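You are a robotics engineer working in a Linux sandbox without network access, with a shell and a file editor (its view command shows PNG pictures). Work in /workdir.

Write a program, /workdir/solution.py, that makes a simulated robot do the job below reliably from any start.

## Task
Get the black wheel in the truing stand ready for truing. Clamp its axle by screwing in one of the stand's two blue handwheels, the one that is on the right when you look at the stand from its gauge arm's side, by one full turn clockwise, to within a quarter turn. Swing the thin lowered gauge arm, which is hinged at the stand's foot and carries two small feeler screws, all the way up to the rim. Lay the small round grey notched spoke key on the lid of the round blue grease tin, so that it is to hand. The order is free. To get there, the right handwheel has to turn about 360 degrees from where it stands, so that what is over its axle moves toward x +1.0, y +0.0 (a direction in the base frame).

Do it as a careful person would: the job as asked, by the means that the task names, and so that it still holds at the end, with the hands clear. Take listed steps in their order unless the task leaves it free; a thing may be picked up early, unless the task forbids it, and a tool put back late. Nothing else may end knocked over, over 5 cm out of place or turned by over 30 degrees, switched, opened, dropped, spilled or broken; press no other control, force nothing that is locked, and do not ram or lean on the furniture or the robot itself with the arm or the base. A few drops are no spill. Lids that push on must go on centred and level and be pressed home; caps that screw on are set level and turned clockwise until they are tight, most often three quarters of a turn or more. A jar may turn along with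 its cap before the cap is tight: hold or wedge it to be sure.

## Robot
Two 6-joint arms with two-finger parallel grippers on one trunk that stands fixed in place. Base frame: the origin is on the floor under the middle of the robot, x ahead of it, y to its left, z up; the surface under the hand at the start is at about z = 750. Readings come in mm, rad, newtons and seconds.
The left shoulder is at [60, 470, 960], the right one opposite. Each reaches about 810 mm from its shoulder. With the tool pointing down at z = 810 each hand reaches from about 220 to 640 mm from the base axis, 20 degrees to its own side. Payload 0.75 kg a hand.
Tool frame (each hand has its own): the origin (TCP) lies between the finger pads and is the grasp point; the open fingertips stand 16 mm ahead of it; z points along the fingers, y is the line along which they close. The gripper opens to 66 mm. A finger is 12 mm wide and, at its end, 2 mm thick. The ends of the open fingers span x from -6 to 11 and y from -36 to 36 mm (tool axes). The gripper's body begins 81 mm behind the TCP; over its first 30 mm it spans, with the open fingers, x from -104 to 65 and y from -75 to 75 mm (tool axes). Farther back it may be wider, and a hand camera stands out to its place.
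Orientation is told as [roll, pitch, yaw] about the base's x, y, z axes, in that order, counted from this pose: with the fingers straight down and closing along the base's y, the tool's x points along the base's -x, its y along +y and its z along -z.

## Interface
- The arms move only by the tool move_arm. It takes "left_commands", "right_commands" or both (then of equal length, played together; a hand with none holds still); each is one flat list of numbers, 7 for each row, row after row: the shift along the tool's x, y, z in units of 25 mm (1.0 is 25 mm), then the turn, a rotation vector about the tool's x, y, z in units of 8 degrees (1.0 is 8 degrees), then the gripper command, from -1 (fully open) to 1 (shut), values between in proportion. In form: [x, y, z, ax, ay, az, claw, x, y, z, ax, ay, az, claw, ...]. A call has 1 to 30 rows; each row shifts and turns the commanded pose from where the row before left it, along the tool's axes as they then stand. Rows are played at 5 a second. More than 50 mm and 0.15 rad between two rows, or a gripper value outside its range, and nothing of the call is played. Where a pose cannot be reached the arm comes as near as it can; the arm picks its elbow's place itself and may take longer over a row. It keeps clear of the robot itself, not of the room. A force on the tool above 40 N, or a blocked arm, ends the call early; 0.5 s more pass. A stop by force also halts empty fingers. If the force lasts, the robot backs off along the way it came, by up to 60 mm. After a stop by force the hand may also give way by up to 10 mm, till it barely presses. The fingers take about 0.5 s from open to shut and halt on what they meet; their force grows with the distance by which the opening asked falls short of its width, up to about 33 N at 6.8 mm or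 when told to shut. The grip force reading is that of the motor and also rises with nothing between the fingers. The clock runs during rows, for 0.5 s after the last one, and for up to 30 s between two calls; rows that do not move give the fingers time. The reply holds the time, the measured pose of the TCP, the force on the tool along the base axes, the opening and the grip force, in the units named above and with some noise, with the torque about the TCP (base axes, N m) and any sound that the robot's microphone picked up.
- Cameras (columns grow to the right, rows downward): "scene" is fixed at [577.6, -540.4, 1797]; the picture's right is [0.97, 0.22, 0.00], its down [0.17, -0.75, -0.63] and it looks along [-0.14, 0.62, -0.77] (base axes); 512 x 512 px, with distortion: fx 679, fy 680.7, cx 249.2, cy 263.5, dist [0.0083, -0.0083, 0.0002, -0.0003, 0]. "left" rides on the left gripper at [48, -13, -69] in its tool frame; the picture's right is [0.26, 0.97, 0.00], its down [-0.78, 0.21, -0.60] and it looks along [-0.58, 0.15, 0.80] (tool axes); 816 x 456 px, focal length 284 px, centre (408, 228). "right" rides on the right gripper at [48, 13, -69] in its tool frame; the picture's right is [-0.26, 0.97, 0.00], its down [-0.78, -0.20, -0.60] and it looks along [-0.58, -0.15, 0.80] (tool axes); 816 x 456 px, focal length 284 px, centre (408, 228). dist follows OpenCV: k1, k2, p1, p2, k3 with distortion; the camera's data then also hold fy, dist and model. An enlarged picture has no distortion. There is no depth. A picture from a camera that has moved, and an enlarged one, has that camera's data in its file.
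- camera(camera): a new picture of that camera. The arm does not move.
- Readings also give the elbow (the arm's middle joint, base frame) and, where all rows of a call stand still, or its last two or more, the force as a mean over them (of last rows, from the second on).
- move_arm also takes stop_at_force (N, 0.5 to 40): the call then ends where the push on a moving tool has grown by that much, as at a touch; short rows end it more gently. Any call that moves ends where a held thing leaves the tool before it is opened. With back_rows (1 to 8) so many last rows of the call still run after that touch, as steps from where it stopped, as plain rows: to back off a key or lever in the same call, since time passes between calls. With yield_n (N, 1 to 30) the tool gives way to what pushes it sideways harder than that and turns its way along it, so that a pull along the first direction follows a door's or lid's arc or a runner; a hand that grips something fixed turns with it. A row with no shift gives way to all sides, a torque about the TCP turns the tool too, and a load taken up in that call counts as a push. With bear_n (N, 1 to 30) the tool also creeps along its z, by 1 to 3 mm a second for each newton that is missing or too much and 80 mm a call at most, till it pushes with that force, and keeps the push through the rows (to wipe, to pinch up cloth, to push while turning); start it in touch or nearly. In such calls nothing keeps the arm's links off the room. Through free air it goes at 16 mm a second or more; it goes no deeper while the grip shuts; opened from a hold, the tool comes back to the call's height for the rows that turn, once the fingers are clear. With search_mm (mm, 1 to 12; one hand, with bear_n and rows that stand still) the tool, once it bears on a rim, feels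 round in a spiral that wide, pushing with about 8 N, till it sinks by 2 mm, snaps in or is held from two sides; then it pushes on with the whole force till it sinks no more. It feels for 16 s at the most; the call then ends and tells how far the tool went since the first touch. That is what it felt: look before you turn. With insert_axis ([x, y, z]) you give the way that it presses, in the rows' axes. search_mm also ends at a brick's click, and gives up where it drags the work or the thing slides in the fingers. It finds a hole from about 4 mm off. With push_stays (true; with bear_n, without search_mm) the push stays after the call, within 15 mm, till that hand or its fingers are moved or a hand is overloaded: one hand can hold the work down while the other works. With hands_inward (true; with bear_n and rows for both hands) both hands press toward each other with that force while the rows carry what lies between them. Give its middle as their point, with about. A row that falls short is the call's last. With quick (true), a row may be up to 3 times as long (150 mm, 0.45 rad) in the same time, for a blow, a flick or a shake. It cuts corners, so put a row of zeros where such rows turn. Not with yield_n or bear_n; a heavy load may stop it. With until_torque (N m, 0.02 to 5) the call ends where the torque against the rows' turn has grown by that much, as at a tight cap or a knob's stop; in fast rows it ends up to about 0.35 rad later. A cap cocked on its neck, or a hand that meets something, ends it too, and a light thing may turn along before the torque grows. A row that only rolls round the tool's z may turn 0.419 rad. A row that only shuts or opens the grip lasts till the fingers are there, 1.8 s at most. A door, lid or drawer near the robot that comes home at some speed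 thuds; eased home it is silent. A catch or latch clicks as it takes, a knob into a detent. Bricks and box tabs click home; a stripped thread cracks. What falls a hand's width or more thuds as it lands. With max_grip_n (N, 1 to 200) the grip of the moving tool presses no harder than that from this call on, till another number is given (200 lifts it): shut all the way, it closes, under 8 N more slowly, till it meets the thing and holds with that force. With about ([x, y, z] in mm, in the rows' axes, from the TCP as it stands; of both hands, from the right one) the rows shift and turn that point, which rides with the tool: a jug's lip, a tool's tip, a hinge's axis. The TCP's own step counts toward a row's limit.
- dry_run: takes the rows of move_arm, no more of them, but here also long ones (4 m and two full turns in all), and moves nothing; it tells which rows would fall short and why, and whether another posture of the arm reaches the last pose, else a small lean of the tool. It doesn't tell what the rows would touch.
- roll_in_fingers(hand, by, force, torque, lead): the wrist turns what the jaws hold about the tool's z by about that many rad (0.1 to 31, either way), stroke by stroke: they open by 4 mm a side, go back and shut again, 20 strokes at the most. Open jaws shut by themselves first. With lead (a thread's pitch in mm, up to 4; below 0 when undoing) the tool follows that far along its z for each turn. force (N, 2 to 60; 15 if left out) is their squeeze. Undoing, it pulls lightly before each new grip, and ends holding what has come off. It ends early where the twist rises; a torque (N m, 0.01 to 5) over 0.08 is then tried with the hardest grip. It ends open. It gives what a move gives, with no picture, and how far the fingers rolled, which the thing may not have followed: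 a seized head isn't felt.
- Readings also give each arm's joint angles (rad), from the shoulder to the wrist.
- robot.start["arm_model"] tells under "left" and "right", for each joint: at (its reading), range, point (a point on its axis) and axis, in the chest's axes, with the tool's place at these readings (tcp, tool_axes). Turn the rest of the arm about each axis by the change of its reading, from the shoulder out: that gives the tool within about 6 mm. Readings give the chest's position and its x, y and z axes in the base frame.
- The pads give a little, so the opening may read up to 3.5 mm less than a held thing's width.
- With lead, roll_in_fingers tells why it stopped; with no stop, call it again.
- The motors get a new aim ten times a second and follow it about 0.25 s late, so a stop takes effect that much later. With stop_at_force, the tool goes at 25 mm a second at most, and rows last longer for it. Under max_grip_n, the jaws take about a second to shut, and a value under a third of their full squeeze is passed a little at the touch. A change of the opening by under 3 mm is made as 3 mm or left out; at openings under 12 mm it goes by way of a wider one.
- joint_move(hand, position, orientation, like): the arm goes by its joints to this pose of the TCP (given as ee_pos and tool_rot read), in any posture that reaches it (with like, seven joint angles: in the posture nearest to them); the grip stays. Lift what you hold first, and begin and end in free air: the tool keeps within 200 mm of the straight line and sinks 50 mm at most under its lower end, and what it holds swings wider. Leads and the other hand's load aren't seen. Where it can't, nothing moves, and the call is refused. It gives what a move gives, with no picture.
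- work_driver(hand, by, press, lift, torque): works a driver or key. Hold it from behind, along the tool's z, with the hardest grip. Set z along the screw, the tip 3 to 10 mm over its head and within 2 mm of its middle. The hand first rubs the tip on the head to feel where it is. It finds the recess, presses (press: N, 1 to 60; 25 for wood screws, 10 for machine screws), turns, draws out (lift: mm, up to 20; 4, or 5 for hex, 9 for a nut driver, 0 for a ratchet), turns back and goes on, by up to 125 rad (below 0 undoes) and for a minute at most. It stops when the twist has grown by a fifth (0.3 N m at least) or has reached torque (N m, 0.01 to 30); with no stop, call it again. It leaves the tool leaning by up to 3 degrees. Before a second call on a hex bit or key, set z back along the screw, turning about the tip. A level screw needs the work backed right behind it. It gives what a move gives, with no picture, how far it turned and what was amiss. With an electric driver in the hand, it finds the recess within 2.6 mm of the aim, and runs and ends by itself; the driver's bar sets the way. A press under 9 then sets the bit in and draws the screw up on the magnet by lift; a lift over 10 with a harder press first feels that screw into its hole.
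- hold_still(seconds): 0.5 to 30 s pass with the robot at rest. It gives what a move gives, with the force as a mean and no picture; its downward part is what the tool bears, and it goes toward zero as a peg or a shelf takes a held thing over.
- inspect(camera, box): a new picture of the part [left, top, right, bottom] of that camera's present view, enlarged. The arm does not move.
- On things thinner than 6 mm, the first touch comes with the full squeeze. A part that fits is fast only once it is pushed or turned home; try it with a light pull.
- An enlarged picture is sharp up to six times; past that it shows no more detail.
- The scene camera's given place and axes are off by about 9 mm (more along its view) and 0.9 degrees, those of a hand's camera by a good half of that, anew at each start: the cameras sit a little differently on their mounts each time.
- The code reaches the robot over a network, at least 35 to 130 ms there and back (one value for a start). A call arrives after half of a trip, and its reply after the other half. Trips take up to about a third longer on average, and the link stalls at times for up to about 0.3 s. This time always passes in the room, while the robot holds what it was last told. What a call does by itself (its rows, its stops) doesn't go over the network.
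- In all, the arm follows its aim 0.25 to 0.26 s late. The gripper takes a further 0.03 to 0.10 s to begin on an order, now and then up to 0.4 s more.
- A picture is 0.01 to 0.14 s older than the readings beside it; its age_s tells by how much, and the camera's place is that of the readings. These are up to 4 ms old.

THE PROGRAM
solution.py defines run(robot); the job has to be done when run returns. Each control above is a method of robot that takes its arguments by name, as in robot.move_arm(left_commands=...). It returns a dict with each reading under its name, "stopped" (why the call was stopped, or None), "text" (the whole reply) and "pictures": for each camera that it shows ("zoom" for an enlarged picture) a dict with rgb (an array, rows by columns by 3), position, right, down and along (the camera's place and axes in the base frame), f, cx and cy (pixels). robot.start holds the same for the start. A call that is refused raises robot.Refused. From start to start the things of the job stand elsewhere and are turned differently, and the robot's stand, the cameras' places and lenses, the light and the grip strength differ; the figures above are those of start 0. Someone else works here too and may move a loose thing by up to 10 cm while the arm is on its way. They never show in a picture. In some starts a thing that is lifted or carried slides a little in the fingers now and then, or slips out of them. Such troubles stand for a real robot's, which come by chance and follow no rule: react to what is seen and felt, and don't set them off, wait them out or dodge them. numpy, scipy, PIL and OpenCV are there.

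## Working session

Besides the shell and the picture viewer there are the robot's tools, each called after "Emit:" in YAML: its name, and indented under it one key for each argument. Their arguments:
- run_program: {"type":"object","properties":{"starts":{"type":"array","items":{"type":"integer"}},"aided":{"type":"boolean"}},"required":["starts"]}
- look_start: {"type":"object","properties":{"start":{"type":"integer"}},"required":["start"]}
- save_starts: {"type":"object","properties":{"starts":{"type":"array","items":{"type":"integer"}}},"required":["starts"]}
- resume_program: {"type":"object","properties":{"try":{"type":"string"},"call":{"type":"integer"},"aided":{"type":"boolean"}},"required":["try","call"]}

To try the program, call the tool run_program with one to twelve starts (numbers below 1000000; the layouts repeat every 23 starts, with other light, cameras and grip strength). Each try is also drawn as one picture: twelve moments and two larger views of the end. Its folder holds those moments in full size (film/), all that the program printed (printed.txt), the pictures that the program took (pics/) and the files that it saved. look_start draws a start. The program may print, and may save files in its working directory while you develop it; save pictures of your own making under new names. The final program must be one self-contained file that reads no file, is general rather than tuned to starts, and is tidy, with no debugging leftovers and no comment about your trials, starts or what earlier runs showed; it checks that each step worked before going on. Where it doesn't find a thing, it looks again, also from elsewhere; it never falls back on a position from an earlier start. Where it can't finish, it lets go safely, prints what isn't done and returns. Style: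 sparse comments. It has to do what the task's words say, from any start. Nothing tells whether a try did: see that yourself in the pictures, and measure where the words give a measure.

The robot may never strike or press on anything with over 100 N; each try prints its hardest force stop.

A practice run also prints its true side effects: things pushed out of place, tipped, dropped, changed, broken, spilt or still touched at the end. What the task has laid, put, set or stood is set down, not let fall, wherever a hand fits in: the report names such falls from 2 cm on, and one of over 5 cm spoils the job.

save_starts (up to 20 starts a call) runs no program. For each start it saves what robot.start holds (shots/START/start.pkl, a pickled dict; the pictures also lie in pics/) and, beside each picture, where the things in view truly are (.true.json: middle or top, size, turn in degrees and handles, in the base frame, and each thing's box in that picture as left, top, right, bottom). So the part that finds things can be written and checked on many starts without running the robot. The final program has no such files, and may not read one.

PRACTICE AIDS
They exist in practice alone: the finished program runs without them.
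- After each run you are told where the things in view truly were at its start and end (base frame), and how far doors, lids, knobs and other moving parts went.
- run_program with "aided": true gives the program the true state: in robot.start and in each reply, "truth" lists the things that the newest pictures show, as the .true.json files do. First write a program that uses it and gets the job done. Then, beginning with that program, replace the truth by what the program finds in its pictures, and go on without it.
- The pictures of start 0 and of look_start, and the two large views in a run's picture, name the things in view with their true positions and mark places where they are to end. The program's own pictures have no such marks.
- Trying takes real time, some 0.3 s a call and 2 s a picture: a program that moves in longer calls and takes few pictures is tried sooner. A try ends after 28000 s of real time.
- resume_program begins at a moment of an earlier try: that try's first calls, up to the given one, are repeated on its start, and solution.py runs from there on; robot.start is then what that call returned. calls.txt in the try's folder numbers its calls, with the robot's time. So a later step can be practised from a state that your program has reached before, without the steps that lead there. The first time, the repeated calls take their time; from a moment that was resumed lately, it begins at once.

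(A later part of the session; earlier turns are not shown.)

```bash
cd /workdir && cat > t20.py <<'EOF'
import sys,re,numpy as np
np.set_printoptions(precision=1,suppress=True,linewidth=200)
def vec(s): return np.array([float(x) for x in s.split()])
for d in sys.argv[1:]:
    L=open(d+'/dev.txt').read().split('\n')
    yaw=np.radians(float([l for l in L if l.startswith('survey')][0].split(']')[1].split()[0]))
    A=np.array([[np.cos(yaw),np.sin(yaw),0],[-np.sin(yaw),np.cos(yaw),0],[0,0,1]])
    print(d,[l for l in L if l.startswith('stroke plan')][0][:30],[l for l in L if l.startswith('mount')][:2])
    shut=False;mid=[];row=[]
    for l in L:
        if l.startswith('  middle'): mid.append(vec(re.findall(r'\[(.*?)\]',l)[0]))
        m=re.match(r'    r \S+ \[(.*?)\] lag \[(.*?)\] F \[(.*?)\] w (\S+)',l)
        if m: shut=7<float(m.group(4))<18; F=vec(m.group(3))
        if l.startswith('      off') and shut: off=A@vec(re.findall(r'\[(.*?)\]',l)[0]); Fe=A@F
        if l.startswith('turned'): print('   off',off,'F',Fe.round(),'pinchlook-phaselook',A@(mid[-2]-mid[-3]),'drift',A@(mid[-1]-mid[-3]),l[:6],*l.split()[1::2])
EOF
python3 t20.py runs/023_start{7,15,1,28,6}
```

```text
runs/023_start7 stroke plan [-40.   6.] 1 62.0 ['mount [-4.4  0.7 -4.1] 0.87', 'mount [-3.8  0.   4.5] 0.93']
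   off [-1.4  1.7 -3.4] F [ 16.  17. -10.] pinchlook-phaselook [ 5.1 -5.  -3.6] drift [ 1.5 -1.2  0. ] turned 24.31 23.3 19.25 5.06
   off [-2.9  5.  -7.8] F [ -3.   2. -14.] pinchlook-phaselook [-0.7 -4.1 -4.9] drift [0.1 0.3 0.8] turned 52.63 52.8 31.42 -6.42
   off [-5.   8.8 -0.8] F [-26. -18. -10.] pinchlook-phaselook [ 3.9 -4.3 -1.5] drift [ 3.8 -0.8 -1.2] turned 117.68 116.8 57.79 5.82
   off [-5.5  8.   9.9] F [-24. -18.  -5.] pinchlook-phaselook [ 0.4 -2.6 -7.9] drift [ 2.6 -0.2 -2.2] turned 192.67 191.1 73.12 -3.05
   off [-6.8  8.3  4.9] F [-27. -18.  -6.] pinchlook-phaselook [ 1.7 -2.5 -4.6] drift [4.4 0.7 1. ] turned 258.18 256.8 63.57 -1.42
   off [-8.2 12.5 -0.1] F [-30. -18.  -9.] pinchlook-phaselook [-0.4 -2.9 -8.8] drift [6.9 0.3 0.7] turned 302.61 301.4 56.17 -14.41
   off [-5.1  7.5  6.2] F [-26. -18.  -4.] pinchlook-phaselook [-2.1 -4.3 -5.5] drift [ 2.4 -1.3 -1.2] turned 366.33 364.9 62.38 1.09
runs/023_start15 stroke plan [25.  0.] 1 62.0 [ ['mount [-2.1  0.6  1.4] 0.92', 'mount [-1.1  5.7  2.5] 0.75']
   off [ 0.9 -3.9 -6.5] F [ -8. -12. -22.] pinchlook-phaselook [-5.2 -4.7  5.2] drift [-1.1  1.2  0.6] turned 20.28 20.7 15.96 4.32
   off [ 1.6 -2.2 -9.6] F [-13.  -9. -26.] pinchlook-phaselook [-4.9 -4.9  3.8] drift [-2.8 -0.   0.6] turned 56.86 58.2 35.4 -2.24
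   off [  4.1  -1.2 -10.1] F [-18.  -8. -25.] pinchlook-phaselook [-5.2 -4.1  4.5] drift [-0.7  0.6  0.9] turned 120.36 120.9 70.35 -11.69
   off [  2.5  -0.3 -12.2] F [-22.  -9. -32.] pinchlook-phaselook [-4.3 -4.5  2.8] drift [-1.3  0.2  0. ] turned 179.18 180.1 68.17 -8.74
   off [  1.2  -0.9 -12.9] F [ 1. -1.  0.] pinchlook-phaselook [-4.6 -4.2  3.5] drift [-0.6  0.1  0.5] turned 235.79 236.4 70.23 -10.18
   off [  1.3  -0.3 -10.4] F [-20. -10. -28.] pinchlook-phaselook [-4.7 -4.   3.6] drift [ 0.6  0.6 -0.1] turned 288.78 289.4 64.29 -5.89
   off [ 1.1 -0.7 -9.6] F [-20.  -8. -29.] pinchlook-phaselook [-5.5 -3.9  3.5] drift [-0.5  1.6 -0.4] turned 340.54 341.4 64.06 -5.83
   off [ 0.1 -4.6 -6.9] F [ -7. -11. -21.] pinchlook-phaselook [-5.9 -4.9  3.7] drift [-2.1 -0.2  0.5] turned 357.61 359.2 13.52 5.1
runs/023_start1 stroke plan [-30.   0.] 1 62.0 ['mount [-4.2  2.6 -6. ] 0.89', 'mount [0.1 1.6 3.1] 0.93']
   off [-1.1  2.9 -5.7] F [ -2.   2. -13.] pinchlook-phaselook [ 1.4 -0.5 -4.1] drift [ 1.5 -0.4  0.2] turned 12.18 13.8 14.21 -2.03
   off [-3.3  5.3  0.6] F [ -2.   4. -11.] pinchlook-phaselook [ 2.4 -1.3 -1.7] drift [1.  0.4 0.3] turned 52.06 53.6 34.35 7.15
   off [-7.5 11.8 -1.2] F [-23. -14. -10.] pinchlook-phaselook [ 3.  -1.4 -2.5] drift [ 1.2 -0.7 -0.8] turned 114.77 116.3 56.05 4.12
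   off [-5.6 11.2  2.8] F [-18. -13.  -9.] pinchlook-phaselook [ 2.4 -0.5 -1.2] drift [0.9 0.1 0.7] turned 182.2 184.1 61.65 1.08
   off [-6.2 11.2  3.3] F [-20. -14.  -9.] pinchlook-phaselook [ 2.6 -0.  -2.9] drift [1.6 0.3 0.4] turned 249.84 250.7 62.06 0.5
   off [-6.9 11.4  2. ] F [-20. -14. -10.] pinchlook-phaselook [ 3.  -0.2 -3.2] drift [ 2.7 -0.  -0.3] turned 314.1 315.8 59.48 -0.2
   off [-5.3  8.  -2. ] F [ -5.   4. -13.] pinchlook-phaselook [ 2.3 -0.3 -1.9] drift [ 1.9  0.3 -0.6] turned 358.28 359.5 37.93 3.11
runs/023_start28 stroke plan [30.  0.] 1 62.0 [ ['mount [ 2.2  0.1 -5.9] 0.92', 'mount [-0.4 -0.7  4.9] 0.91']
   off [-2.9  2.6  1.1] F [-13.  -4. -10.] pinchlook-phaselook [  0.6 -10.6   2.5] drift [ 0.9 -7.9 -5.3] turned 27.88 23.4 20.45 7.43
   off [-2.8  5.5  6.5] F [-13.  -1.  -2.] pinchlook-phaselook [ 2.3 -4.   6.2] drift [4.7 1.5 4. ] turned 74.52 75.8 45.21 -5.41
   off [-1.3  6.9  2.9] F [-13.   2.  -5.] pinchlook-phaselook [ 0.2 -5.5  1.7] drift [ 0.2 -4.7  0.4] turned 153.23 152.1 60.31 12.73
   off [-2.6  6.5  4.9] F [-16.   2.  -4.] pinchlook-phaselook [ 1.5 -1.2  1.3] drift [ 0.9 -0.2  0.2] turned 224.58 224.0 60.07 0.69
   off [-0.5  6.8  2.1] F [-13.   2.  -8.] pinchlook-phaselook [-0.3 -0.4  2.3] drift [ 1.1  2.  -1. ] turned 300.85 299.1 62.04 3.09
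   off [-0.3  6.   4.9] F [-11.   2.  -4.] pinchlook-phaselook [-0.3 -2.5  2.6] drift [-0.4 -1.5  1. ] turned 362.8 362.0 52.11 -0.1
runs/023_start6 stroke plan [-30.   0.] 1 62.0 ['mount [-0.5 -6.9 -3.7] 0.88', 'mount [ 13.    2.9 -19. ] 0.93']
   off [-0.1  2.6 -2.5] F [  2.   2. -13.] pinchlook-phaselook [-0.7 -5.8 -5.4] drift [ 1.2 -0.8 -1.4] turned 21.47 21.7 19.42 2.05
   off [-2.3  6.7 -6.4] F [ -0.   5. -13.] pinchlook-phaselook [ 0.8 -6.5 -1.1] drift [-0.4  0.1  1.3] turned 65.19 64.8 31.09 11.31
   off [-4.2 13.1 -3.9] F [-20.  -6. -11.] pinchlook-phaselook [-1.8 -4.8 -5.3] drift [-0.3 -1.  -0.6] turned 130.34 130.0 55.09 -0.16
   off [-3.7 12.9 -5.8] F [-18.  -6. -13.] pinchlook-phaselook [ 1.4 -4.9 -2.3] drift [-0.8 -0.2 -0.3] turned 194.85 194.3 48.98 6.52
   off [-4.  12.6 -1.7] F [-21.  -8. -13.] pinchlook-phaselook [-0.2 -3.  -6.2] drift [-0.1 -0.5  0.1] turned 261.2 260.7 57.27 -3.52
   off [-3.1 12.9 -4.6] F [-20.  -7. -14.] pinchlook-phaselook [ 1.1 -3.3 -3.5] drift [0.3 0.5 0. ] turned 325.93 325.1 52.01 2.05
   off [-0.2  3.1  1.1] F [  5.   2. -14.] pinchlook-phaselook [-0.3 -3.  -4.4] drift [-0.7  0.2  0.2] turned 360.45 359.8 30.39 -2.32
```

```bash
cd /workdir && ls && wc -l src/* solution.py
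```

```text
ba.py
ba_cams.pkl
build.py
dev.py
mont.py
o.png
o1.txt
o2.txt
pics
runs
sh.sh
shots
solution.py
src
src_bak1
start0
sum.sh
t1.py
t10.py
t11.py
t12.py
t13.py
t14.py
t15.py
t16.py
t17.py
t18.py
t19.py
t2.py
t20.py
t3.py
t4.py
t5.py
t6.py
t6b.py
t7.py
t8.py
t9.py
   266 src/arm.py
   124 src/detect.py
    39 src/devlog.py
    47 src/exp1.py
    24 src/exp2.py
     7 src/head.txt
   227 src/key.py
    98 src/kin.py
    71 src/main.py
    81 src/model.py
   126 src/room.py
   294 src/stand.py
   253 src/vision.py
  1579 solution.py
  3236 total
```

```bash
cd /workdir && cat src/stand.py
```

```text
from arm import *

PINCH_POINT, PINCH_OPENING = np.array([2.0, 0, 2]), 42.0
LOBE_ANGLE = 2 * np.pi / LOBES
SHUT_EDGES = np.array([[[8.2, 2, 16], [8.2, -2, 16], [-2.1, 2, 16], [-2.1, -2, 16]],
                       [[17, 25, -34], [17, -25, -34], [-19.6, 25, -34], [-19.6, -25, -34]]])


class StandModel(Rigid):
    """The stand where it is thought to be; x[6] lifts its gauge arm further."""

    def __init__(self, room, lift, pivot):
        self.axes, self.middle, self.lift = room.axes, room.middle, lift
        super().__init__(stand_shape(lift).placed(room.axes, room.middle), pivot)

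    def __call__(self, x, part=stand_shape):
        return part(self.lift + x[6]).placed(self.axes, self.middle).placed(*self.motion(x))

    def flex(self, points):
        local = (points - self.middle) @ self.axes
        on_gauge = np.abs(np.abs(local[:, 1:2]) - 60) < 42
        return ((on_gauge * np.cross(EY, local - HINGE)) @ self.axes.T)[None]


def scene_view(robot):
    return View(robot.camera(camera="scene")["pictures"]["scene"])


def survey(robot, arms):
    """Finds the stand with the scene camera or, failing that, with a hand turned toward the bench."""
    room = arms["right"].room
    for arm in (None, *arms.values()):
        if arm is None:
            view = scene_view(robot)
        else:
            arm.line(arm.p, heading(np.arctan2(-arm.p[1], 300), 1.1))
            view = arm.look()
        middle, yaw, support = find_stand(view, room.lift)
        dev_note("survey", middle, np.degrees(yaw), support)  # DEV
        if support > 0.45:
            return room.set_stand(middle, yaw)
    raise Trouble("the truing stand can't be found")


def locate_stand(arm, lifts=None, unsure=0.015):
    """Looks at the stand and corrects its place and the hand's axes. Gives the view, or None.

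    With lifts to start from, the gauge arm has to be made out too, and its lift is noted."""
    room, view, fits = arm.room, arm.look(), []
    for lift, (shift, angle) in product(lifts or [room.lift], ((5, 0.025), (13, 0.05))):
        body = StandModel(room, lift, arm.p)
        x, support = search_rigid(view, body, [shift] * 3 + [angle] * 3 + [unsure])
        own, seen = edge_support(view, body(x, gauge_shape))
        fits.append((min(support, own * (seen > 0.3)) if lifts else support, x, body))
        if max(fit[0] for fit in fits) > (0.65 if len(fits) == 1 else 0.5):
            break
    support, x, body = max(fits, key=lambda fit: fit[0])
    dev_view("stand", view, body(x), middle=room.middle, yaw=room.yaw, lift=room.lift, tcp=arm.p, tilt=arm.tilt, R=arm.R, x=x, truth=dict(_T))  # DEV
    dev_note("stand fit", x[:3], np.degrees(x[3:6]), support, edge_support(view, body(x))[1], len(fits), "gauge", 30.2 - np.degrees(body.lift + x[6]), *edge_support(view, body(x, gauge_shape)))  # DEV
    if support < 0.4:
        return None
    room.middle = room.middle + arm.accept(view, x)
    if lifts:
        room.lift = body.lift + x[6]
    dev_note("  middle", room.middle, "tilt", np.degrees(rotvec(arm.tilt)))  # DEV
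    return view


def pinch_pose(room, grasp, turned=0.0, back=0.0):
    """The fingers astride the handwheel's rim; angles run from the gauge arm's side up over the top."""
    first, skew, flip = grasp
    spin = turn(EY, first + turned)
    R = room.axes @ spin @ turn(EZ, skew) @ axes(EX, flip * EY)
    return room.place(RIGHT_WHEEL - WHEEL_RADIUS * spin[:, 0]) - R @ (PINCH_POINT + back * EZ), R


def plan_stroke(room):
    """The grasp for the longest clear stroke, that stroke's angle, and the posture in front of the grasp."""
    for angle in np.radians([62, 53, 46, 38, 30]):
        stations = [(0, 65), (0, 30)] + [(s * angle, 0) for s in np.linspace(0, 1, 6)] + [(angle, 25), (angle, 50)]
        plans = []
        for grasp in product(np.radians(np.arange(-45, 91, 5)), np.radians([0, 6]), (1, -1)):
            for run in posture_runs("right", [pinch_pose(room, grasp, *station) for station in stations]):
                gap = room.clearance("right", run, PINCH_OPENING, touching=("handwheel", "posts")).min()
                ease = 15 * min(np.abs(run[:, 4]).min(), 0.7) + 25 * min(run[:, 2].min(), 1.0)
                if gap > 30:
                    plans.append((min(gap, 42) + ease - 100 * grasp[1] - 2 * norm(run[0, 3:]), grasp, angle, run[0]))
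        if plans:
            return max(plans, key=lambda plan: plan[0])[1:]
    raise Trouble("the handwheel is out of reach")


def handwheel_viewpoints(arm, like):
    hub = arm.room.place(RIGHT_WHEEL)
    eyes = [(-0.6 * skew, hub - 200 * arm.room.axes @ turn(EY, np.radians(angle)) @ turn(EZ, np.radians(skew)) @ EX)
            for angle in range(-80, 121, 20) for skew in (42, 52, 62)]
    return arm.viewpoints(hub, eyes, like)


def handwheel_phase(arm):
    """The angle of the handwheel's lobes, or None where they can't be made out."""
    room, view, fits = arm.room, locate_stand(arm), []
    if view is None:
        return None
    for phase in np.arange(12) * LOBE_ANGLE / 12:
        body = Rigid(handwheel_shape(phase).placed(room.axes, room.middle), room.place(RIGHT_WHEEL))
        x, support = fit_edges(view, body, np.zeros(6), [3, 3, 3, 0.04, 0.04, 0.04], (4, 3, 2, 1.5, 1, 1))
        fits.append((support, phase - x[3:] @ room.axes[:, 1]))
        if support == max(fits)[0]: dev_shape = body(x)  # DEV
    support, phase = max(fits)
    dev_view("phase", view, dev_shape)  # DEV
    dev_note("phase", np.degrees(phase), np.array([100 * f[0] for f in fits]).round())  # DEV
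    return phase if support > max(0.4, 1.3 * min(fits)[0]) else None


def pinch_angle(arm):
    u, _, w = (arm.p + arm.R @ PINCH_POINT - arm.room.place(RIGHT_WHEEL)) @ arm.room.axes
    return np.arctan2(w, -u)


class Handwheel:
    """Keeps count of the turn: the arm's readings give it roughly, the lobes exactly."""

    def __init__(self, arms):
        self.arms, self.arm, self.room = arms, arms["right"], arms["right"].room
        self.turned, self.stroked, self.unseen, self.phase = 0.0, 0.0, 0.0, None

    @property
    def gain(self):
        """How far the handwheel has been turning for each radian of the strokes."""
        return np.clip((self.turned + 0.5) / (self.stroked + 0.5), 0.7, 1.3)

    def measure(self, like):
        phase = self.arm.observe(handwheel_viewpoints(self.arm, like), handwheel_phase)
        if phase is None:
            raise Trouble("the handwheel can't be made out")
        if self.phase is not None:
            expected = self.gain * self.unseen
            error = (self.phase - phase - expected + LOBE_ANGLE / 2) % LOBE_ANGLE - LOBE_ANGLE / 2
            self.turned += expected + error
            self.stroked += self.unseen
            dev_note("turned", np.degrees(self.turned), "true", _T.get("right handwheel", -360) + 360, "moved", np.degrees(self.unseen), "error", np.degrees(error))  # DEV
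        self.phase, self.unseen = phase, 0.0

    def stroke(self, grasp, angle, push):
        """Pinches the rim and turns it by about the angle."""
        arm, room = self.arm, self.room
        arm.opening = PINCH_OPENING
        arm.line_to(*pinch_pose(room, grasp, 0, 25))
        arm.line_to(*pinch_pose(room, grasp), within=3.5, tries=2)
        if 7 < arm.grip(0) < 18:
            before, off = pinch_angle(arm), arm.p - pinch_pose(room, grasp)[0]
            turns = np.linspace(0, angle, int(angle / 0.1) + 2)[1:]
            poses = [pinch_pose(room, grasp, turned) for turned in turns]
            pushes = [push * room.axes @ turn(EY, grasp[0] + turned) @ EZ for turned in turns]
            arm.trace([(p + off, R) for p, R in poses], pushes)
            self.unseen += pinch_angle(arm) - before
            arm.relax()
        arm.grip(PINCH_OPENING)
        arm.line(arm.p - 50 * arm.R[:, 2])
        arm.opening = OPEN

    def screw_in(self):
        arm, room, push = self.arm, self.room, 2.5
        make_way(self.arms, arm)
        grasp, angle, ready = plan_stroke(room)
        dev_note("stroke plan", np.degrees(grasp[:2]), grasp[2], np.degrees(angle), ready)  # DEV
        self.measure(ready)
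        for _ in range(14):
            left = 2 * np.pi - self.turned
            if left < np.radians(15):
                return
            # The lobes look alike, so the strokes stay short till the gain is known.
            wanted = min(angle, left / self.gain, 0.4 + 0.9 * max(self.turned, 0))
            arm.travel(arm.posture(*pinch_pose(room, grasp, 0, 65), ready))
            if locate_stand(arm) is None:
                raise Trouble("the handwheel is not where it was")
            self.stroke(grasp, wanted, push)
            push = np.clip(push + 6 * (wanted - self.unseen), 0, 6)
            self.measure(ready)
        raise Trouble(f"the handwheel turned by only {np.degrees(self.turned):.0f} degrees")


def push_axes(room, way, lift):
    """The hand's axes in the stand's; a way gives the hand, and its azimuth, dip and roll at either end of the swing."""
    hand, low, high = way
    azimuth, dip, roll = low + (high - low) * lift / SWING
    return room.axes.T @ heading(room.yaw + SIDE[hand] * azimuth, dip) @ turn(EZ, SIDE[hand] * roll)


def rod_line(rod, lift):
    """The point where a rod of the gauge arm is pushed, and the way up across it."""
    a, b = swung(RODS[rod][1:3], lift)
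    return a + 0.88 * (b - a), unit(np.cross(EY, b - a))


def finger_height(R, up, beyond):
    """How far the shut fingers rise over their axis in a rod's plane, their tips so far beyond it."""
    tip, root = (SHUT_EDGES + (beyond / abs(R[1, 2]) - 16) * EZ) @ R.T
    cut = tip + (root - tip) * (tip[:, 1] / (tip[:, 1] - root[:, 1]))[:, None]
    return (cut @ up).max()


def push_pose(room, way, lift, under=0.0, back=0.0):
    """The shut fingers across one of the gauge arm's rods, so far beneath it."""
    R, (point, up) = push_axes(room, way, lift), rod_line(way[0], lift)
    point = point - up * (under + 2.2 + finger_height(R, up, 17))
    return room.place(point + R[:, 2] * (17 / abs(R[1, 2]) - 16 - back)), room.axes @ R


def rate_push(room, way, stations):
    """The worth, the way and the first posture for each clear run through these stations."""
    hand, lift, rated = way[0], room.lift, []
    rise = np.mean([finger_height(push_axes(room, way, at), rod_line(hand, at)[1], 25) for at, _, _ in stations])
    for run in posture_runs(hand, [push_pose(room, way, *station) for station in stations], 0.8):
        gaps = []
        for (room.lift, _, _), q in zip(stations, run):
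            gaps.append(room.clearance(hand, q, 0.0, touching=("rods", "feelers", "wheel"))[0])
        room.lift = lift
        if min(gaps) > 10:
            ease = 15 * min(np.abs(run[:, 4]).min(), 0.7) + 25 * min(run[:, 2].min(), 1.0) - norm(run[0, 3:])
            ease -= 30 * max(run[:, 2].max() - 2.6, 0) + 6 * norm(way[2] - way[1])
            rated.append((min(*gaps, 32) + ease - rise, way, run[0]))
    return rated


def plan_push(room):
    """The way to push the gauge arm up, and the posture in front of it."""
    ends = [(0, 18, 75), (0, 18, 35), (0, 18, 0)], [(SWING, -5, 0), (SWING, 20, 35), (SWING, 20, 70)]
    grid = np.radians(list(product(range(60, 121, 10), (8, 16, 24, 32), (15, 30, 45))))
    plans = []
    for hand in SIDE:
        rated = [sorted((plan for a in grid for plan in rate_push(room, (hand, a, a), end)), key=lambda plan: -plan[0])
                 for end in ends]
        for low, high in product(rated[0][:8], rated[1][:8]):
            plans += rate_push(room, (hand, low[1][1], high[1][2]), ends[0] + [(SWING / 2, 0, 0)] + ends[1])
    if not plans:
        raise Trouble("the gauge arm is out of reach")
    return max(plans, key=lambda plan: plan[0])[1:]


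def measure_gauge(arm, like):
    room, target = arm.room, np.array([-165.0, 0, -150])
    eyes = [(0.5 * abs(abs(azimuth) - 70) + 0.3 * dip,
             room.place(target - 300 * heading(np.radians(azimuth), np.radians(dip))[:, 2]))
            for azimuth in (-85, -70, -55, -40, 40, 55, 70, 85) for dip in (5, 20, 35, 50)]
    show = room.place((rim_shape() + gauge_shape(room.lift)).centre[::3])
    lifts = [room.lift, *np.radians([0, 30, 10, 20])]
    if arm.observe(arm.viewpoints(room.place(target), eyes, like, show), lambda arm: locate_stand(arm, lifts, 0.04)) is None:
        raise Trouble("the gauge arm can't be made out")


def push_gauge(arm, way, ready, goal, touch):
    """Pushes the gauge arm up to a lift and gives where the TCP then was; touch is where it last was so."""
    room, start = arm.room, min(arm.room.lift, goal)
    off = np.zeros(3) if touch is None else touch - push_pose(room, way, room.lift)[0]

    def pose(*station):
        p, R = push_pose(room, way, *station)
        return p + off, R

    arm.travel(arm.posture(*pose(start, 18, 78), ready))
    if touch is None and locate_stand(arm) is None:
        raise Trouble("the gauge arm is not where it was")
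    arm.grip(0)
    arm.line_to(*pose(start, 18, 40), within=4)
    arm.line_to(*pose(start, 18), within=4)
    lifts = np.linspace(start, goal, int((goal - start) / 0.05) + 2)
    arm.trace([pose(start, 12), pose(start, 6)] + [pose(lift) for lift in lifts])
    arm.make_up(pose(goal)[0], unit(pose(goal)[0] - pose(goal - 0.02)[0]))
    touch, room.lift = arm.p, goal
    arm.line(*pose(goal, 16), step=6)
    arm.line(*pose(goal, 18, 70))
    arm.check()
    arm.opening = OPEN
    return touch


def raise_gauge(arms):
    """Brings the feelers up to the rim in steps, as the gauge arm can swing past it."""
    room, touch = arms["right"].room, None
    way, ready = plan_push(room)
    dev_note("push plan", way[0], np.degrees(way[1]), np.degrees(way[2]), ready)  # DEV
    arm = arms[way[0]]
    make_way(arms, arm)
    for _ in range(7):
        expected = room.lift
        measure_gauge(arm, ready)
        if room.lift > SWING + np.radians(0.2):
            return
        if abs(room.lift - expected) > 0.12:
            touch = None
        touch = push_gauge(arm, way, ready, SWING + np.radians(-5.5 if touch is None else 1.3), touch)
    raise Trouble("the gauge arm is not all the way up")
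```

```bash
cd /workdir && cat src/arm.py && cat src/main.py && cat src/devlog.py && cat build.py && cat t20.py && cat sum.sh sh.sh
```

```text
from room import *
from detect import *

OPEN = 66.0
STIFFNESS = 1000 * np.array([200, 250, 220, 80, 80, 40])


class Trouble(Exception):
    pass


class NoWay(Trouble):
    pass


def trail(hand, q, side):
    """How far each joint is off its command, by sag and friction, while it moves to this side."""
    band = np.array([0.003, 0.0035 + 4e-5 * norm((links(hand, q)[2] - shoulder(hand))[:2]), 0.009, 0.002, 0.003, 0.002])
    return np.array([0, band[1] + 0.002, 0.006, 0, 0, 0]) - side * band


def best_agreement(hand, q, p, R):
    """The posture that agrees best with the noisy readings of both joints and tool."""
    p0, R0 = tool_pose(hand, q)
    weight = np.repeat([0.008, 1.0], 3)
    J = weight[:, None] * jacobian(hand, q)
    return q + np.linalg.solve(J.T @ J + np.eye(6), J.T @ (weight * np.r_[p - p0, rotvec(R @ R0.T)]))


def in_steps(hand, a, b, length, angle):
    """Postures after a, up to b, between which the tool moves and turns by no more than given."""
    p, R = tool_pose(hand, np.linspace(a, b, 9))
    turns = norm(rotvec(R[1:] @ R[:-1].transpose(0, 2, 1)))
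    steps = max(8 * norm(np.diff(p, axis=0)).max() / length, 8 * turns.max() / angle, np.abs(b - a).max() / 0.2)
    return list(np.linspace(a, b, int(steps) + 2)[1:])


class Arm:
    """One arm. Poses are given with their true axes; tilt holds how these differ from the read ones."""

    def __init__(self, robot, hand, room):
        self.robot, self.hand, self.room = robot, hand, room
        self.take(robot.start)
        self.home = self.aim = self.q
        self.aim_known = False
        self.opening = OPEN
        self.tilt = np.eye(3)
        self.mount, self.calibrated = np.zeros(6), False
        self.lens = self.tool_view(robot.start["pictures"][hand])

    def take(self, reply):
        def value(name):
            return np.array(reply[f"{self.hand}_{name}"], float)

        self.p, self.width, self.force = value("ee_pos"), float(value("width")), value("wrist_force")
        self.read_axes = Rotation.from_euler("xyz", value("tool_rot")).as_matrix() @ DOWN
        self.q = best_agreement(self.hand, np.delete(value("joint angles"), 2), self.p, self.read_axes)
        self.room.arms[self.hand] = self.q
        self.stopped = reply["stopped"] or ("out of reach" if "out of reach" in reply["text"] else None)
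        if self.stopped:
            self.aim, self.aim_known = self.q - trail(self.hand, self.q, 0), False
        dev_reply(self, reply)  # DEV

    @property
    def R(self):
        return self.tilt @ self.read_axes

    def commands(self, path):
        """The commands under which the soft joints follow a path."""
        lag, anchor = self.q - self.aim, self.q
        side = np.where(lag > trail(self.hand, self.q, 0), -1, 1)
        extra = lag - trail(self.hand, self.q, side)
        out = []
        for q in path:
            moving = np.abs(q - anchor) > 0.002
            now = np.where(moving, np.sign(q - anchor), side)
            kept = (now == side) * side * np.minimum(side * extra, 0.003) * np.exp(-np.abs(q - anchor) / 0.1)
            side, extra, anchor = now, np.where(moving, kept, extra), np.where(moving, q, anchor)
            out.append(q - trail(self.hand, q, side) - extra)
        self.dev_side = side  # DEV
        return out

    def rows(self, commands, **options):
        steps = [q for a, b in zip([self.aim] + commands, commands) for q in in_steps(self.hand, a, b, 46, 0.14)]
        for first in range(0, len(steps), 30):
            p, R = tool_pose(self.hand, [self.aim] + steps[first:first + 30])
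            shifts = np.einsum("nji,nj->ni", R[:-1], np.diff(p, axis=0)) / 25
            turns = rotvec(R[:-1].transpose(0, 2, 1) @ R[1:]) / np.radians(8)
            rows = np.column_stack([shifts, turns, np.full(len(shifts), 1 - 2 * self.opening / OPEN)])
            self.aim = steps[first:first + 30][-1]
            self.take(self.robot.move_arm(**{f"{self.hand}_commands": rows.ravel().round(6).tolist()}, **options))
            if self.stopped:
                return

    def joint_move(self, q, halvings=3):
        p, R = tool_pose(self.hand, q)
        try:
            reply = self.robot.joint_move(hand=self.hand, position=p.tolist(), like=np.insert(q, 2, 0).tolist(),
                                          orientation=Rotation.from_matrix(R @ DOWN).as_euler("xyz").tolist())
        except self.robot.Refused:
            dev_note("refused", self.q, q)  # DEV
            if not halvings:
                raise
            self.joint_move((self.aim + q) / 2, halvings - 1)
            return self.joint_move(q, halvings - 1)
        self.aim, self.aim_known = q, True
        self.take(reply)

    def check(self):
        if self.stopped:
            raise Trouble(f"the {self.hand} arm was stopped: {self.stopped}")

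    def travel(self, goal, step=30.0):
        """Goes a clear way to a posture: by rows, but by its joints where the wrist is nearly straight."""
        route = self.room.route(self.hand, self.q, goal, self.width)
        if route is None:
            raise NoWay(f"no clear way for the {self.hand} arm")
        if np.abs(goal - self.q).max() > 1.2:
            self.tilt = np.eye(3)
        dev_note("route", len(route), self.room.clearance(self.hand, [self.q] + route, self.width))  # DEV
        path = self.commands([q for a, b in zip([self.q] + route, route) for q in in_steps(self.hand, a, b, step, 0.12)])
        bend = np.abs([q[4] for q in [self.q] + path])
        by_joints = np.minimum(bend[1:], bend[:-1]) < 0.22
        by_joints[0] |= not self.aim_known
        for straight, part in groupby(zip(by_joints, path), key=lambda item: item[0]):
            part = [q for _, q in part]
            if straight:
                for q in part[::-5][::-1]:
                    self.joint_move(q)
                    self.check()
            else:
                self.rows(part)
                self.check()
        dev_note("  arrived", (self.q - goal) * 1000, self.p - tool_pose(self.hand, goal)[0])  # DEV

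    def posture(self, p, R, like):
        options = postures(self.hand, p, self.tilt.T @ R)
        if not options:
            raise Trouble(f"a pose is out of the {self.hand} arm's reach")
        return min(options, key=lambda q: norm(q - like))

    def trace(self, poses, pushes=None, **options):
        """Goes through poses that lie close together, a row each, pushing with the given forces."""
        path = [self.q]
        for pose in poses:
            path.append(self.posture(*pose, path[-1]))
            if np.abs(path[-1] - path[-2]).max() > 1.0:
                raise Trouble(f"the {self.hand} wrist cannot follow")
        commands = self.commands(path[1:])
        if pushes is not None:
            commands = [q + push @ jacobian(self.hand, q)[:3] / STIFFNESS for q, push in zip(commands, pushes)]
        self.rows(commands, **options)
        dev_note("      off", self.p - poses[-1][0], np.degrees(rotvec(self.R @ poses[-1][1].T)))  # DEV

    def relax(self):
        self.rows([self.q - trail(self.hand, self.q, 0)])

    def line(self, p, R=None, step=18.0, **options):
        twist = np.zeros(3) if R is None else rotvec(R @ self.R.T)
        n = int(max(norm(p - self.p) / step, norm(twist) / 0.09)) + 1
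        self.trace([(self.p + (p - self.p) * s, rot(twist * s) @ self.R) for s in np.arange(1, n + 1) / n], **options)

    def line_to(self, p, R=None, within=3.0, step=18.0, tries=3):
        """A straight move, repeated till the readings agree with it."""
        R = self.R if R is None else R
        for _ in range(tries):
            if norm(p - self.p) < within and norm(rotvec(R @ self.R.T)) < 0.03:
                break
            self.line(p, R, step)
            self.check()

    def make_up(self, p, way, most=16.0):
        """Adds to the command what the tool still lacks of p along a way, as under a light load."""
        for _ in range(4):
            lack = min((p - self.p) @ way, most)
            if lack < 1.0 or self.stopped:
                return
            most -= lack
            self.rows([self.aim + self.posture(self.p + lack * way, self.R, self.q) - self.q])

    def grip(self, opening, **options):
        self.opening = opening
        self.rows([self.aim] * 2, **options)
        return self.width

    def withdraw(self):
        """Backs the hand out of a tight place, along its fingers."""
        if self.room.clearance(self.hand, self.q, self.width)[0] < 30:
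            self.line(self.p - 60 * self.R[:, 2])

    def tool_view(self, picture):
        """The hand's picture with its camera in tool axes, corrected for its mount."""
        view = View(picture)
        view.p, view.R = self.read_axes.T @ (view.p - self.p), self.read_axes.T @ view.R
        if not self.calibrated and self.width > 60:
            fingers = Rigid(finger_shape(self.width), view.p)
            x, support = search_rigid(view, fingers, [6, 6, 8, 0.005, 0.005, 0.005], count=8000, keep=3, spread=5)
            dev_note("mount", x[:3], support)  # DEV
            self.mount, self.calibrated = x, support > 0.8
        view.p, view.R = view.p - self.mount[:3], rot(self.mount[3:]).T @ view.R
        covered = np.zeros((view.h, view.w), np.uint8)
        for side in (1, -1):
            a, t1, t2, b = view.project(finger_corners(self.width, side))
            a, b = t1 + 3000 * unit(a - t1), t2 + 3000 * unit(b - t2)
            cv2.fillPoly(covered, [np.array([a, t1, t2, b, a + b - t1]).astype(np.int32)], 1)
        size = 2 * int(view.f[0] / 70) + 1
        view.free = cv2.dilate(covered, np.ones((size, size))) == 0
        return view

    def look(self, box=None):
        if box is None:
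            picture = self.robot.camera(camera=self.hand)["pictures"][self.hand]
        else:
            picture = self.robot.inspect(camera=self.hand, box=box)["pictures"]["zoom"]
        view = self.tool_view(picture)
        view.p, view.R = self.p + self.R @ view.p, self.R @ view.R
        return view

    def accept(self, view, x):
        """Takes a fit about the TCP as a correction of the hand's axes; gives the thing's shift."""
        back = rot(x[3:6]).T
        self.tilt = back @ self.tilt
        view.p, view.R = self.p + back @ (view.p - self.p), back @ view.R
        return x[:3]

    def viewpoints(self, target, eyes, like=None, show=None):
        """Clear postures that aim the camera at a target from one of the (cost, place) eyes, the best first.

        The points to show are kept in sight, and from behind the fingers, as far as can be."""
        like, lens = self.q if like is None else like, self.lens
        options = []
        for (cost, eye), nod in product(eyes, [0.0] if show is None else [0.0, -0.35]):
            for R in axes(target - eye, np.cross(target - eye, [0.1, 1, 0.2])) @ turn(EZ, np.arange(24) * np.pi / 12):
                R = R @ turn(EX, nod) @ lens.R.T
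                p = eye - R @ lens.p
                shown = 0 if show is None else lens.sees(lens.project((show - p) @ R)).mean()
                options += [(cost - 120 * shown, q) for q in postures(self.hand, p, R, 0.5) if abs(q[4]) > 0.35]
        if not options:
            return []
        cost, q = (np.array(a) for a in zip(*options))
        gap = self.room.clearance(self.hand, q)
        score = np.minimum(gap, 70) - cost - 30 * norm((q - like) * JOINT_WEIGHTS)
        chosen = []
        for i in np.argsort(-score):
            if len(chosen) < 3 and gap[i] > 42 and all(norm((q[i] - c) * JOINT_WEIGHTS) > 0.25 for c in chosen):
                chosen.append(q[i])
        return chosen

    def observe(self, viewpoints, measure):
        """What measure first makes out from one of the viewpoints, or None."""
        for q in viewpoints:
            try:
                self.travel(q)
            except NoWay:
                continue
            found = measure(self)
            if found is not None:
                return found
        return None


def make_way(arms, working=None):
    """Takes every arm but the working one back to its place of rest."""
    for arm in arms.values():
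        if arm is not working and np.abs(arm.q - arm.home).max() > 0.1:
            arm.travel(arm.home)
from key import *


class Job:
    def __init__(self, robot):
        self.robot, self.room = robot, Room()
        self.arms = {hand: Arm(robot, hand, self.room) for hand in SIDE}
        self.handwheel, self.key = Handwheel(self.arms), Key(robot, self.arms)

    def attempt(self, step, tries=1, between=None):
        """Tries a step till it works; gives None, or the last trouble."""
        trouble = None
        for _ in range(tries):
            try:
                if trouble and between:
                    between()
                return step()
            except (Trouble, self.robot.Refused) as error:
                trouble = str(error)
                dev_note("TROUBLE", trouble)  # DEV
                print("trouble:", trouble)  # DEV
        return trouble

    def survey(self):
        survey(self.robot, self.arms)

    def back_off(self):
        """Frees both hands from the work; the key stays in the hand that holds it."""
        for arm in self.arms.values():
            if arm is not self.key.holder and arm.opening == 0 and arm.width > 4:
                arm.grip(min(arm.width + 24, OPEN))
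            self.attempt(arm.withdraw)
            if arm is not self.key.holder:
                arm.opening = OPEN

    def rest(self):
        self.back_off()
        make_way(self.arms)

    def start_afresh(self):
        self.rest()
        self.survey()

    def raise_gauge(self):
        raise_gauge(self.arms)

    def do(self):
        """Does the job and gives the troubles of the parts that are not done."""
        trouble = self.attempt(self.survey, 3)
        if trouble:
            return {"the whole job": trouble}
        undone = {"clamping the axle": self.attempt(self.handwheel.screw_in, 4, self.start_afresh)}
        self.attempt(self.back_off)
        self.attempt(self.key.find_tin, 2, self.rest)
        self.attempt(self.raise_gauge, 3, self.start_afresh)
        self.attempt(self.back_off)
        undone["laying the spoke key on the tin"] = self.attempt(self.key.lay_on_tin, 7, self.back_off)
        if self.key.holder:
            self.attempt(self.key.put_back, 2, self.back_off)
        self.attempt(self.back_off)
        undone["raising the gauge arm"] = self.attempt(self.raise_gauge, 2, self.start_afresh)
        undone["taking the hands clear"] = self.attempt(self.rest, 3)
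        return {part: trouble for part, trouble in undone.items() if trouble}


def run(robot):
    undone = Job(robot).do()
    for part, trouble in undone.items():
        print(f"Not done: {part} ({trouble}).")
    if not undone:
        print("Done: the axle is clamped, the gauge arm is up and the spoke key lies on the tin.")
import pickle as _pickle, time as _time
np.set_printoptions(precision=1, suppress=True, linewidth=200)
_N = [0]
_OUT = open("dev.txt", "w")
def dev_note(*a):
    print(*[round(float(x), 2) if isinstance(x, (float, np.floating)) else x for x in a], file=_OUT, flush=True)
_T = {}
_LOG = open("joints.pkl", "wb")
def dev_reply(arm, r):
    lag = (arm.q - arm.aim) * 1000 if hasattr(arm, "aim") else 0
    dev_note("   ", arm.hand[0], r["time_s"], arm.p, "lag", np.round(lag), "F", arm.force.round(), "w", arm.width, r["stopped"] or "", [l for l in r["text"].split("\n") if ("sound" in l or "reach" in l or "heard" in l)] or "")
    if hasattr(arm, "aim"):
        _pickle.dump((arm.hand, r["time_s"], arm.aim, arm.q, arm.force, r[arm.hand + "_ft_torque"], getattr(arm, "dev_side", None), arm.width, arm.aim_known), _LOG); _LOG.flush()
    for t in r.get("truth") or []:
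        if t["name"] in ("right handwheel", "gauge arm", "round spoke key", "blue grease tin"):
            v = t.get("now", t["centre"])
            if _T.get(t["name"]) != v:
                _T[t["name"]] = v
                dev_note("TRUE", t["name"], v)
def dev_view(tag, view, shape=None, **extra):
    _N[0] += 1
    im = view.rgb.copy()
    if shape is not None:
        _, uv, n, w = image_outline(view, shape)
        for p, q, s in zip(uv, n, view.sees(uv)):
            if s:
                t = np.array([-q[1], q[0]]) * 1.5
                cv2.line(im, tuple(((p - t) * 16).astype(int)), tuple(((p + t) * 16).astype(int)), (0, 255, 0), 1, cv2.LINE_AA, 4)
    cv2.imwrite("v%02d_%s.jpg" % (_N[0], tag), im[..., ::-1])
    d = {k: v for k, v in view.__dict__.items() if k != "tone"}
    d["free"] = np.packbits(d["free"]); d["rgb"] = cv2.imencode(".png", d["rgb"])[1]
    _pickle.dump((d, extra), open("v%02d_%s.pkl" % (_N[0], tag), "wb"))
    dev_note("view", _N[0], tag)
def dev_tin(view, near, fits, foot, support):
    dev_view("tin", view, tin_shape(foot), near=near, foot=foot, support=support)
    dev_note("  tin", near, "->", foot, support, np.array([100 * f[1] for f in fits]).round())
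def dev_key(view, near, fits, foot, support):
    dev_view("key", view, ring(foot + KEY_HEIGHT * EZ, EZ, KEY_RADIUS, 24) + ring(foot + KEY_HEIGHT * EZ, EZ, KEY_BORE, 16), near=near, foot=foot, support=support)
    dev_note("  key", near, "->", foot, support, np.array([100 * f[1] for f in fits]).round())
import sys,re
final='final' in sys.argv
mods=['kin','vision','model','detect','room']+([] if final else ['devlog'])+['arm']+[a for a in sys.argv[1:] if a!='final']
out=[]
for m in mods:
    s=open(f'/workdir/src/{m}.py').read()
    s=re.sub(r'^(from \w+ import \*|import cv2|import numpy as np|from scipy.spatial.transform import Rotation)\n','',s,flags=re.M)
    if final: s=re.sub(r'^.*# DEV\n','',s,flags=re.M)
    out.append(s.strip('\n'))
head=open('/workdir/src/head.txt').read()
open('/workdir/solution.py','w').write(head+'\n\n\n'.join(out)+'\n')
import sys,re,numpy as np
np.set_printoptions(precision=1,suppress=True,linewidth=200)
def vec(s): return np.array([float(x) for x in s.split()])
for d in sys.argv[1:]:
    L=open(d+'/dev.txt').read().split('\n')
    yaw=np.radians(float([l for l in L if l.startswith('survey')][0].split(']')[1].split()[0]))
    A=np.array([[np.cos(yaw),np.sin(yaw),0],[-np.sin(yaw),np.cos(yaw),0],[0,0,1]])
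    print(d,[l for l in L if l.startswith('stroke plan')][0][:30],[l for l in L if l.startswith('mount')][:2])
    shut=False;mid=[];row=[]
    for l in L:
        if l.startswith('  middle'): mid.append(vec(re.findall(r'\[(.*?)\]',l)[0]))
        m=re.match(r'    r \S+ \[(.*?)\] lag \[(.*?)\] F \[(.*?)\] w (\S+)',l)
        if m: shut=7<float(m.group(4))<18; F=vec(m.group(3))
        if l.startswith('      off') and shut: off=A@vec(re.findall(r'\[(.*?)\]',l)[0]); Fe=A@F
        if l.startswith('turned'): print('   off',off,'F',Fe.round(),'pinchlook-phaselook',A@(mid[-2]-mid[-3]),'drift',A@(mid[-1]-mid[-3]),l[:6],*l.split()[1::2])
#!/bin/bash
# one-paragraph summary of each run dir
for d in "$@"; do echo "== $d $(grep -c . $d/calls.txt) calls; $(tail -1 $d/printed.txt | cut -c1-60)"
python3 - $d <<'PY'
import sys,re
L=open(sys.argv[1]+'/dev.txt').read().split('\n')
print(' hw err',[round(float(l.split()[-1])) for l in L if l.startswith('turned')],'end',[l.split()[1:4:2] for l in L if l.startswith('turned')][-1:], [l[12:32] for l in L if l.startswith('stroke plan')])
print(' fits',' '.join(re.search(r'\] (\d\.\d+) ',l.split('] [',1)[1]).group(1)[1:] for l in L if l.startswith('stand fit')))
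g=[];on=False
for l in L:
    if l.startswith('push plan'): on=True; g.append(l.split()[2])
    if on and l.startswith('TRUE gauge'): g.append(l.split()[-1])
    if on and l.startswith('stand fit'): g.append('('+l.split('gauge ')[1].split()[0]+')')
print(' gauge',*g)
print(' key',' '.join(l.split()[0][0]+re.search(r'->.*?\] (-?\d\.\d+)',l).group(1) if l.startswith(('  key','  tin')) else l[11:30] for l in L if l.startswith(('  key','  tin','carry plan'))))
for l in L:
    if l.startswith('TROUBLE') or 'stopped' in l or 'reach' in l or 'refused' in l or 'sound' in l or 'heard' in l: print('  !',l[:200])
PY
done
#!/bin/bash
# brief log of a run dir
grep -v "^view\|arrived\|^route\|^    [lr] .* $\|^      off\|^mount\|middle" $1/dev.txt | cut -c1-${2:-170}
```

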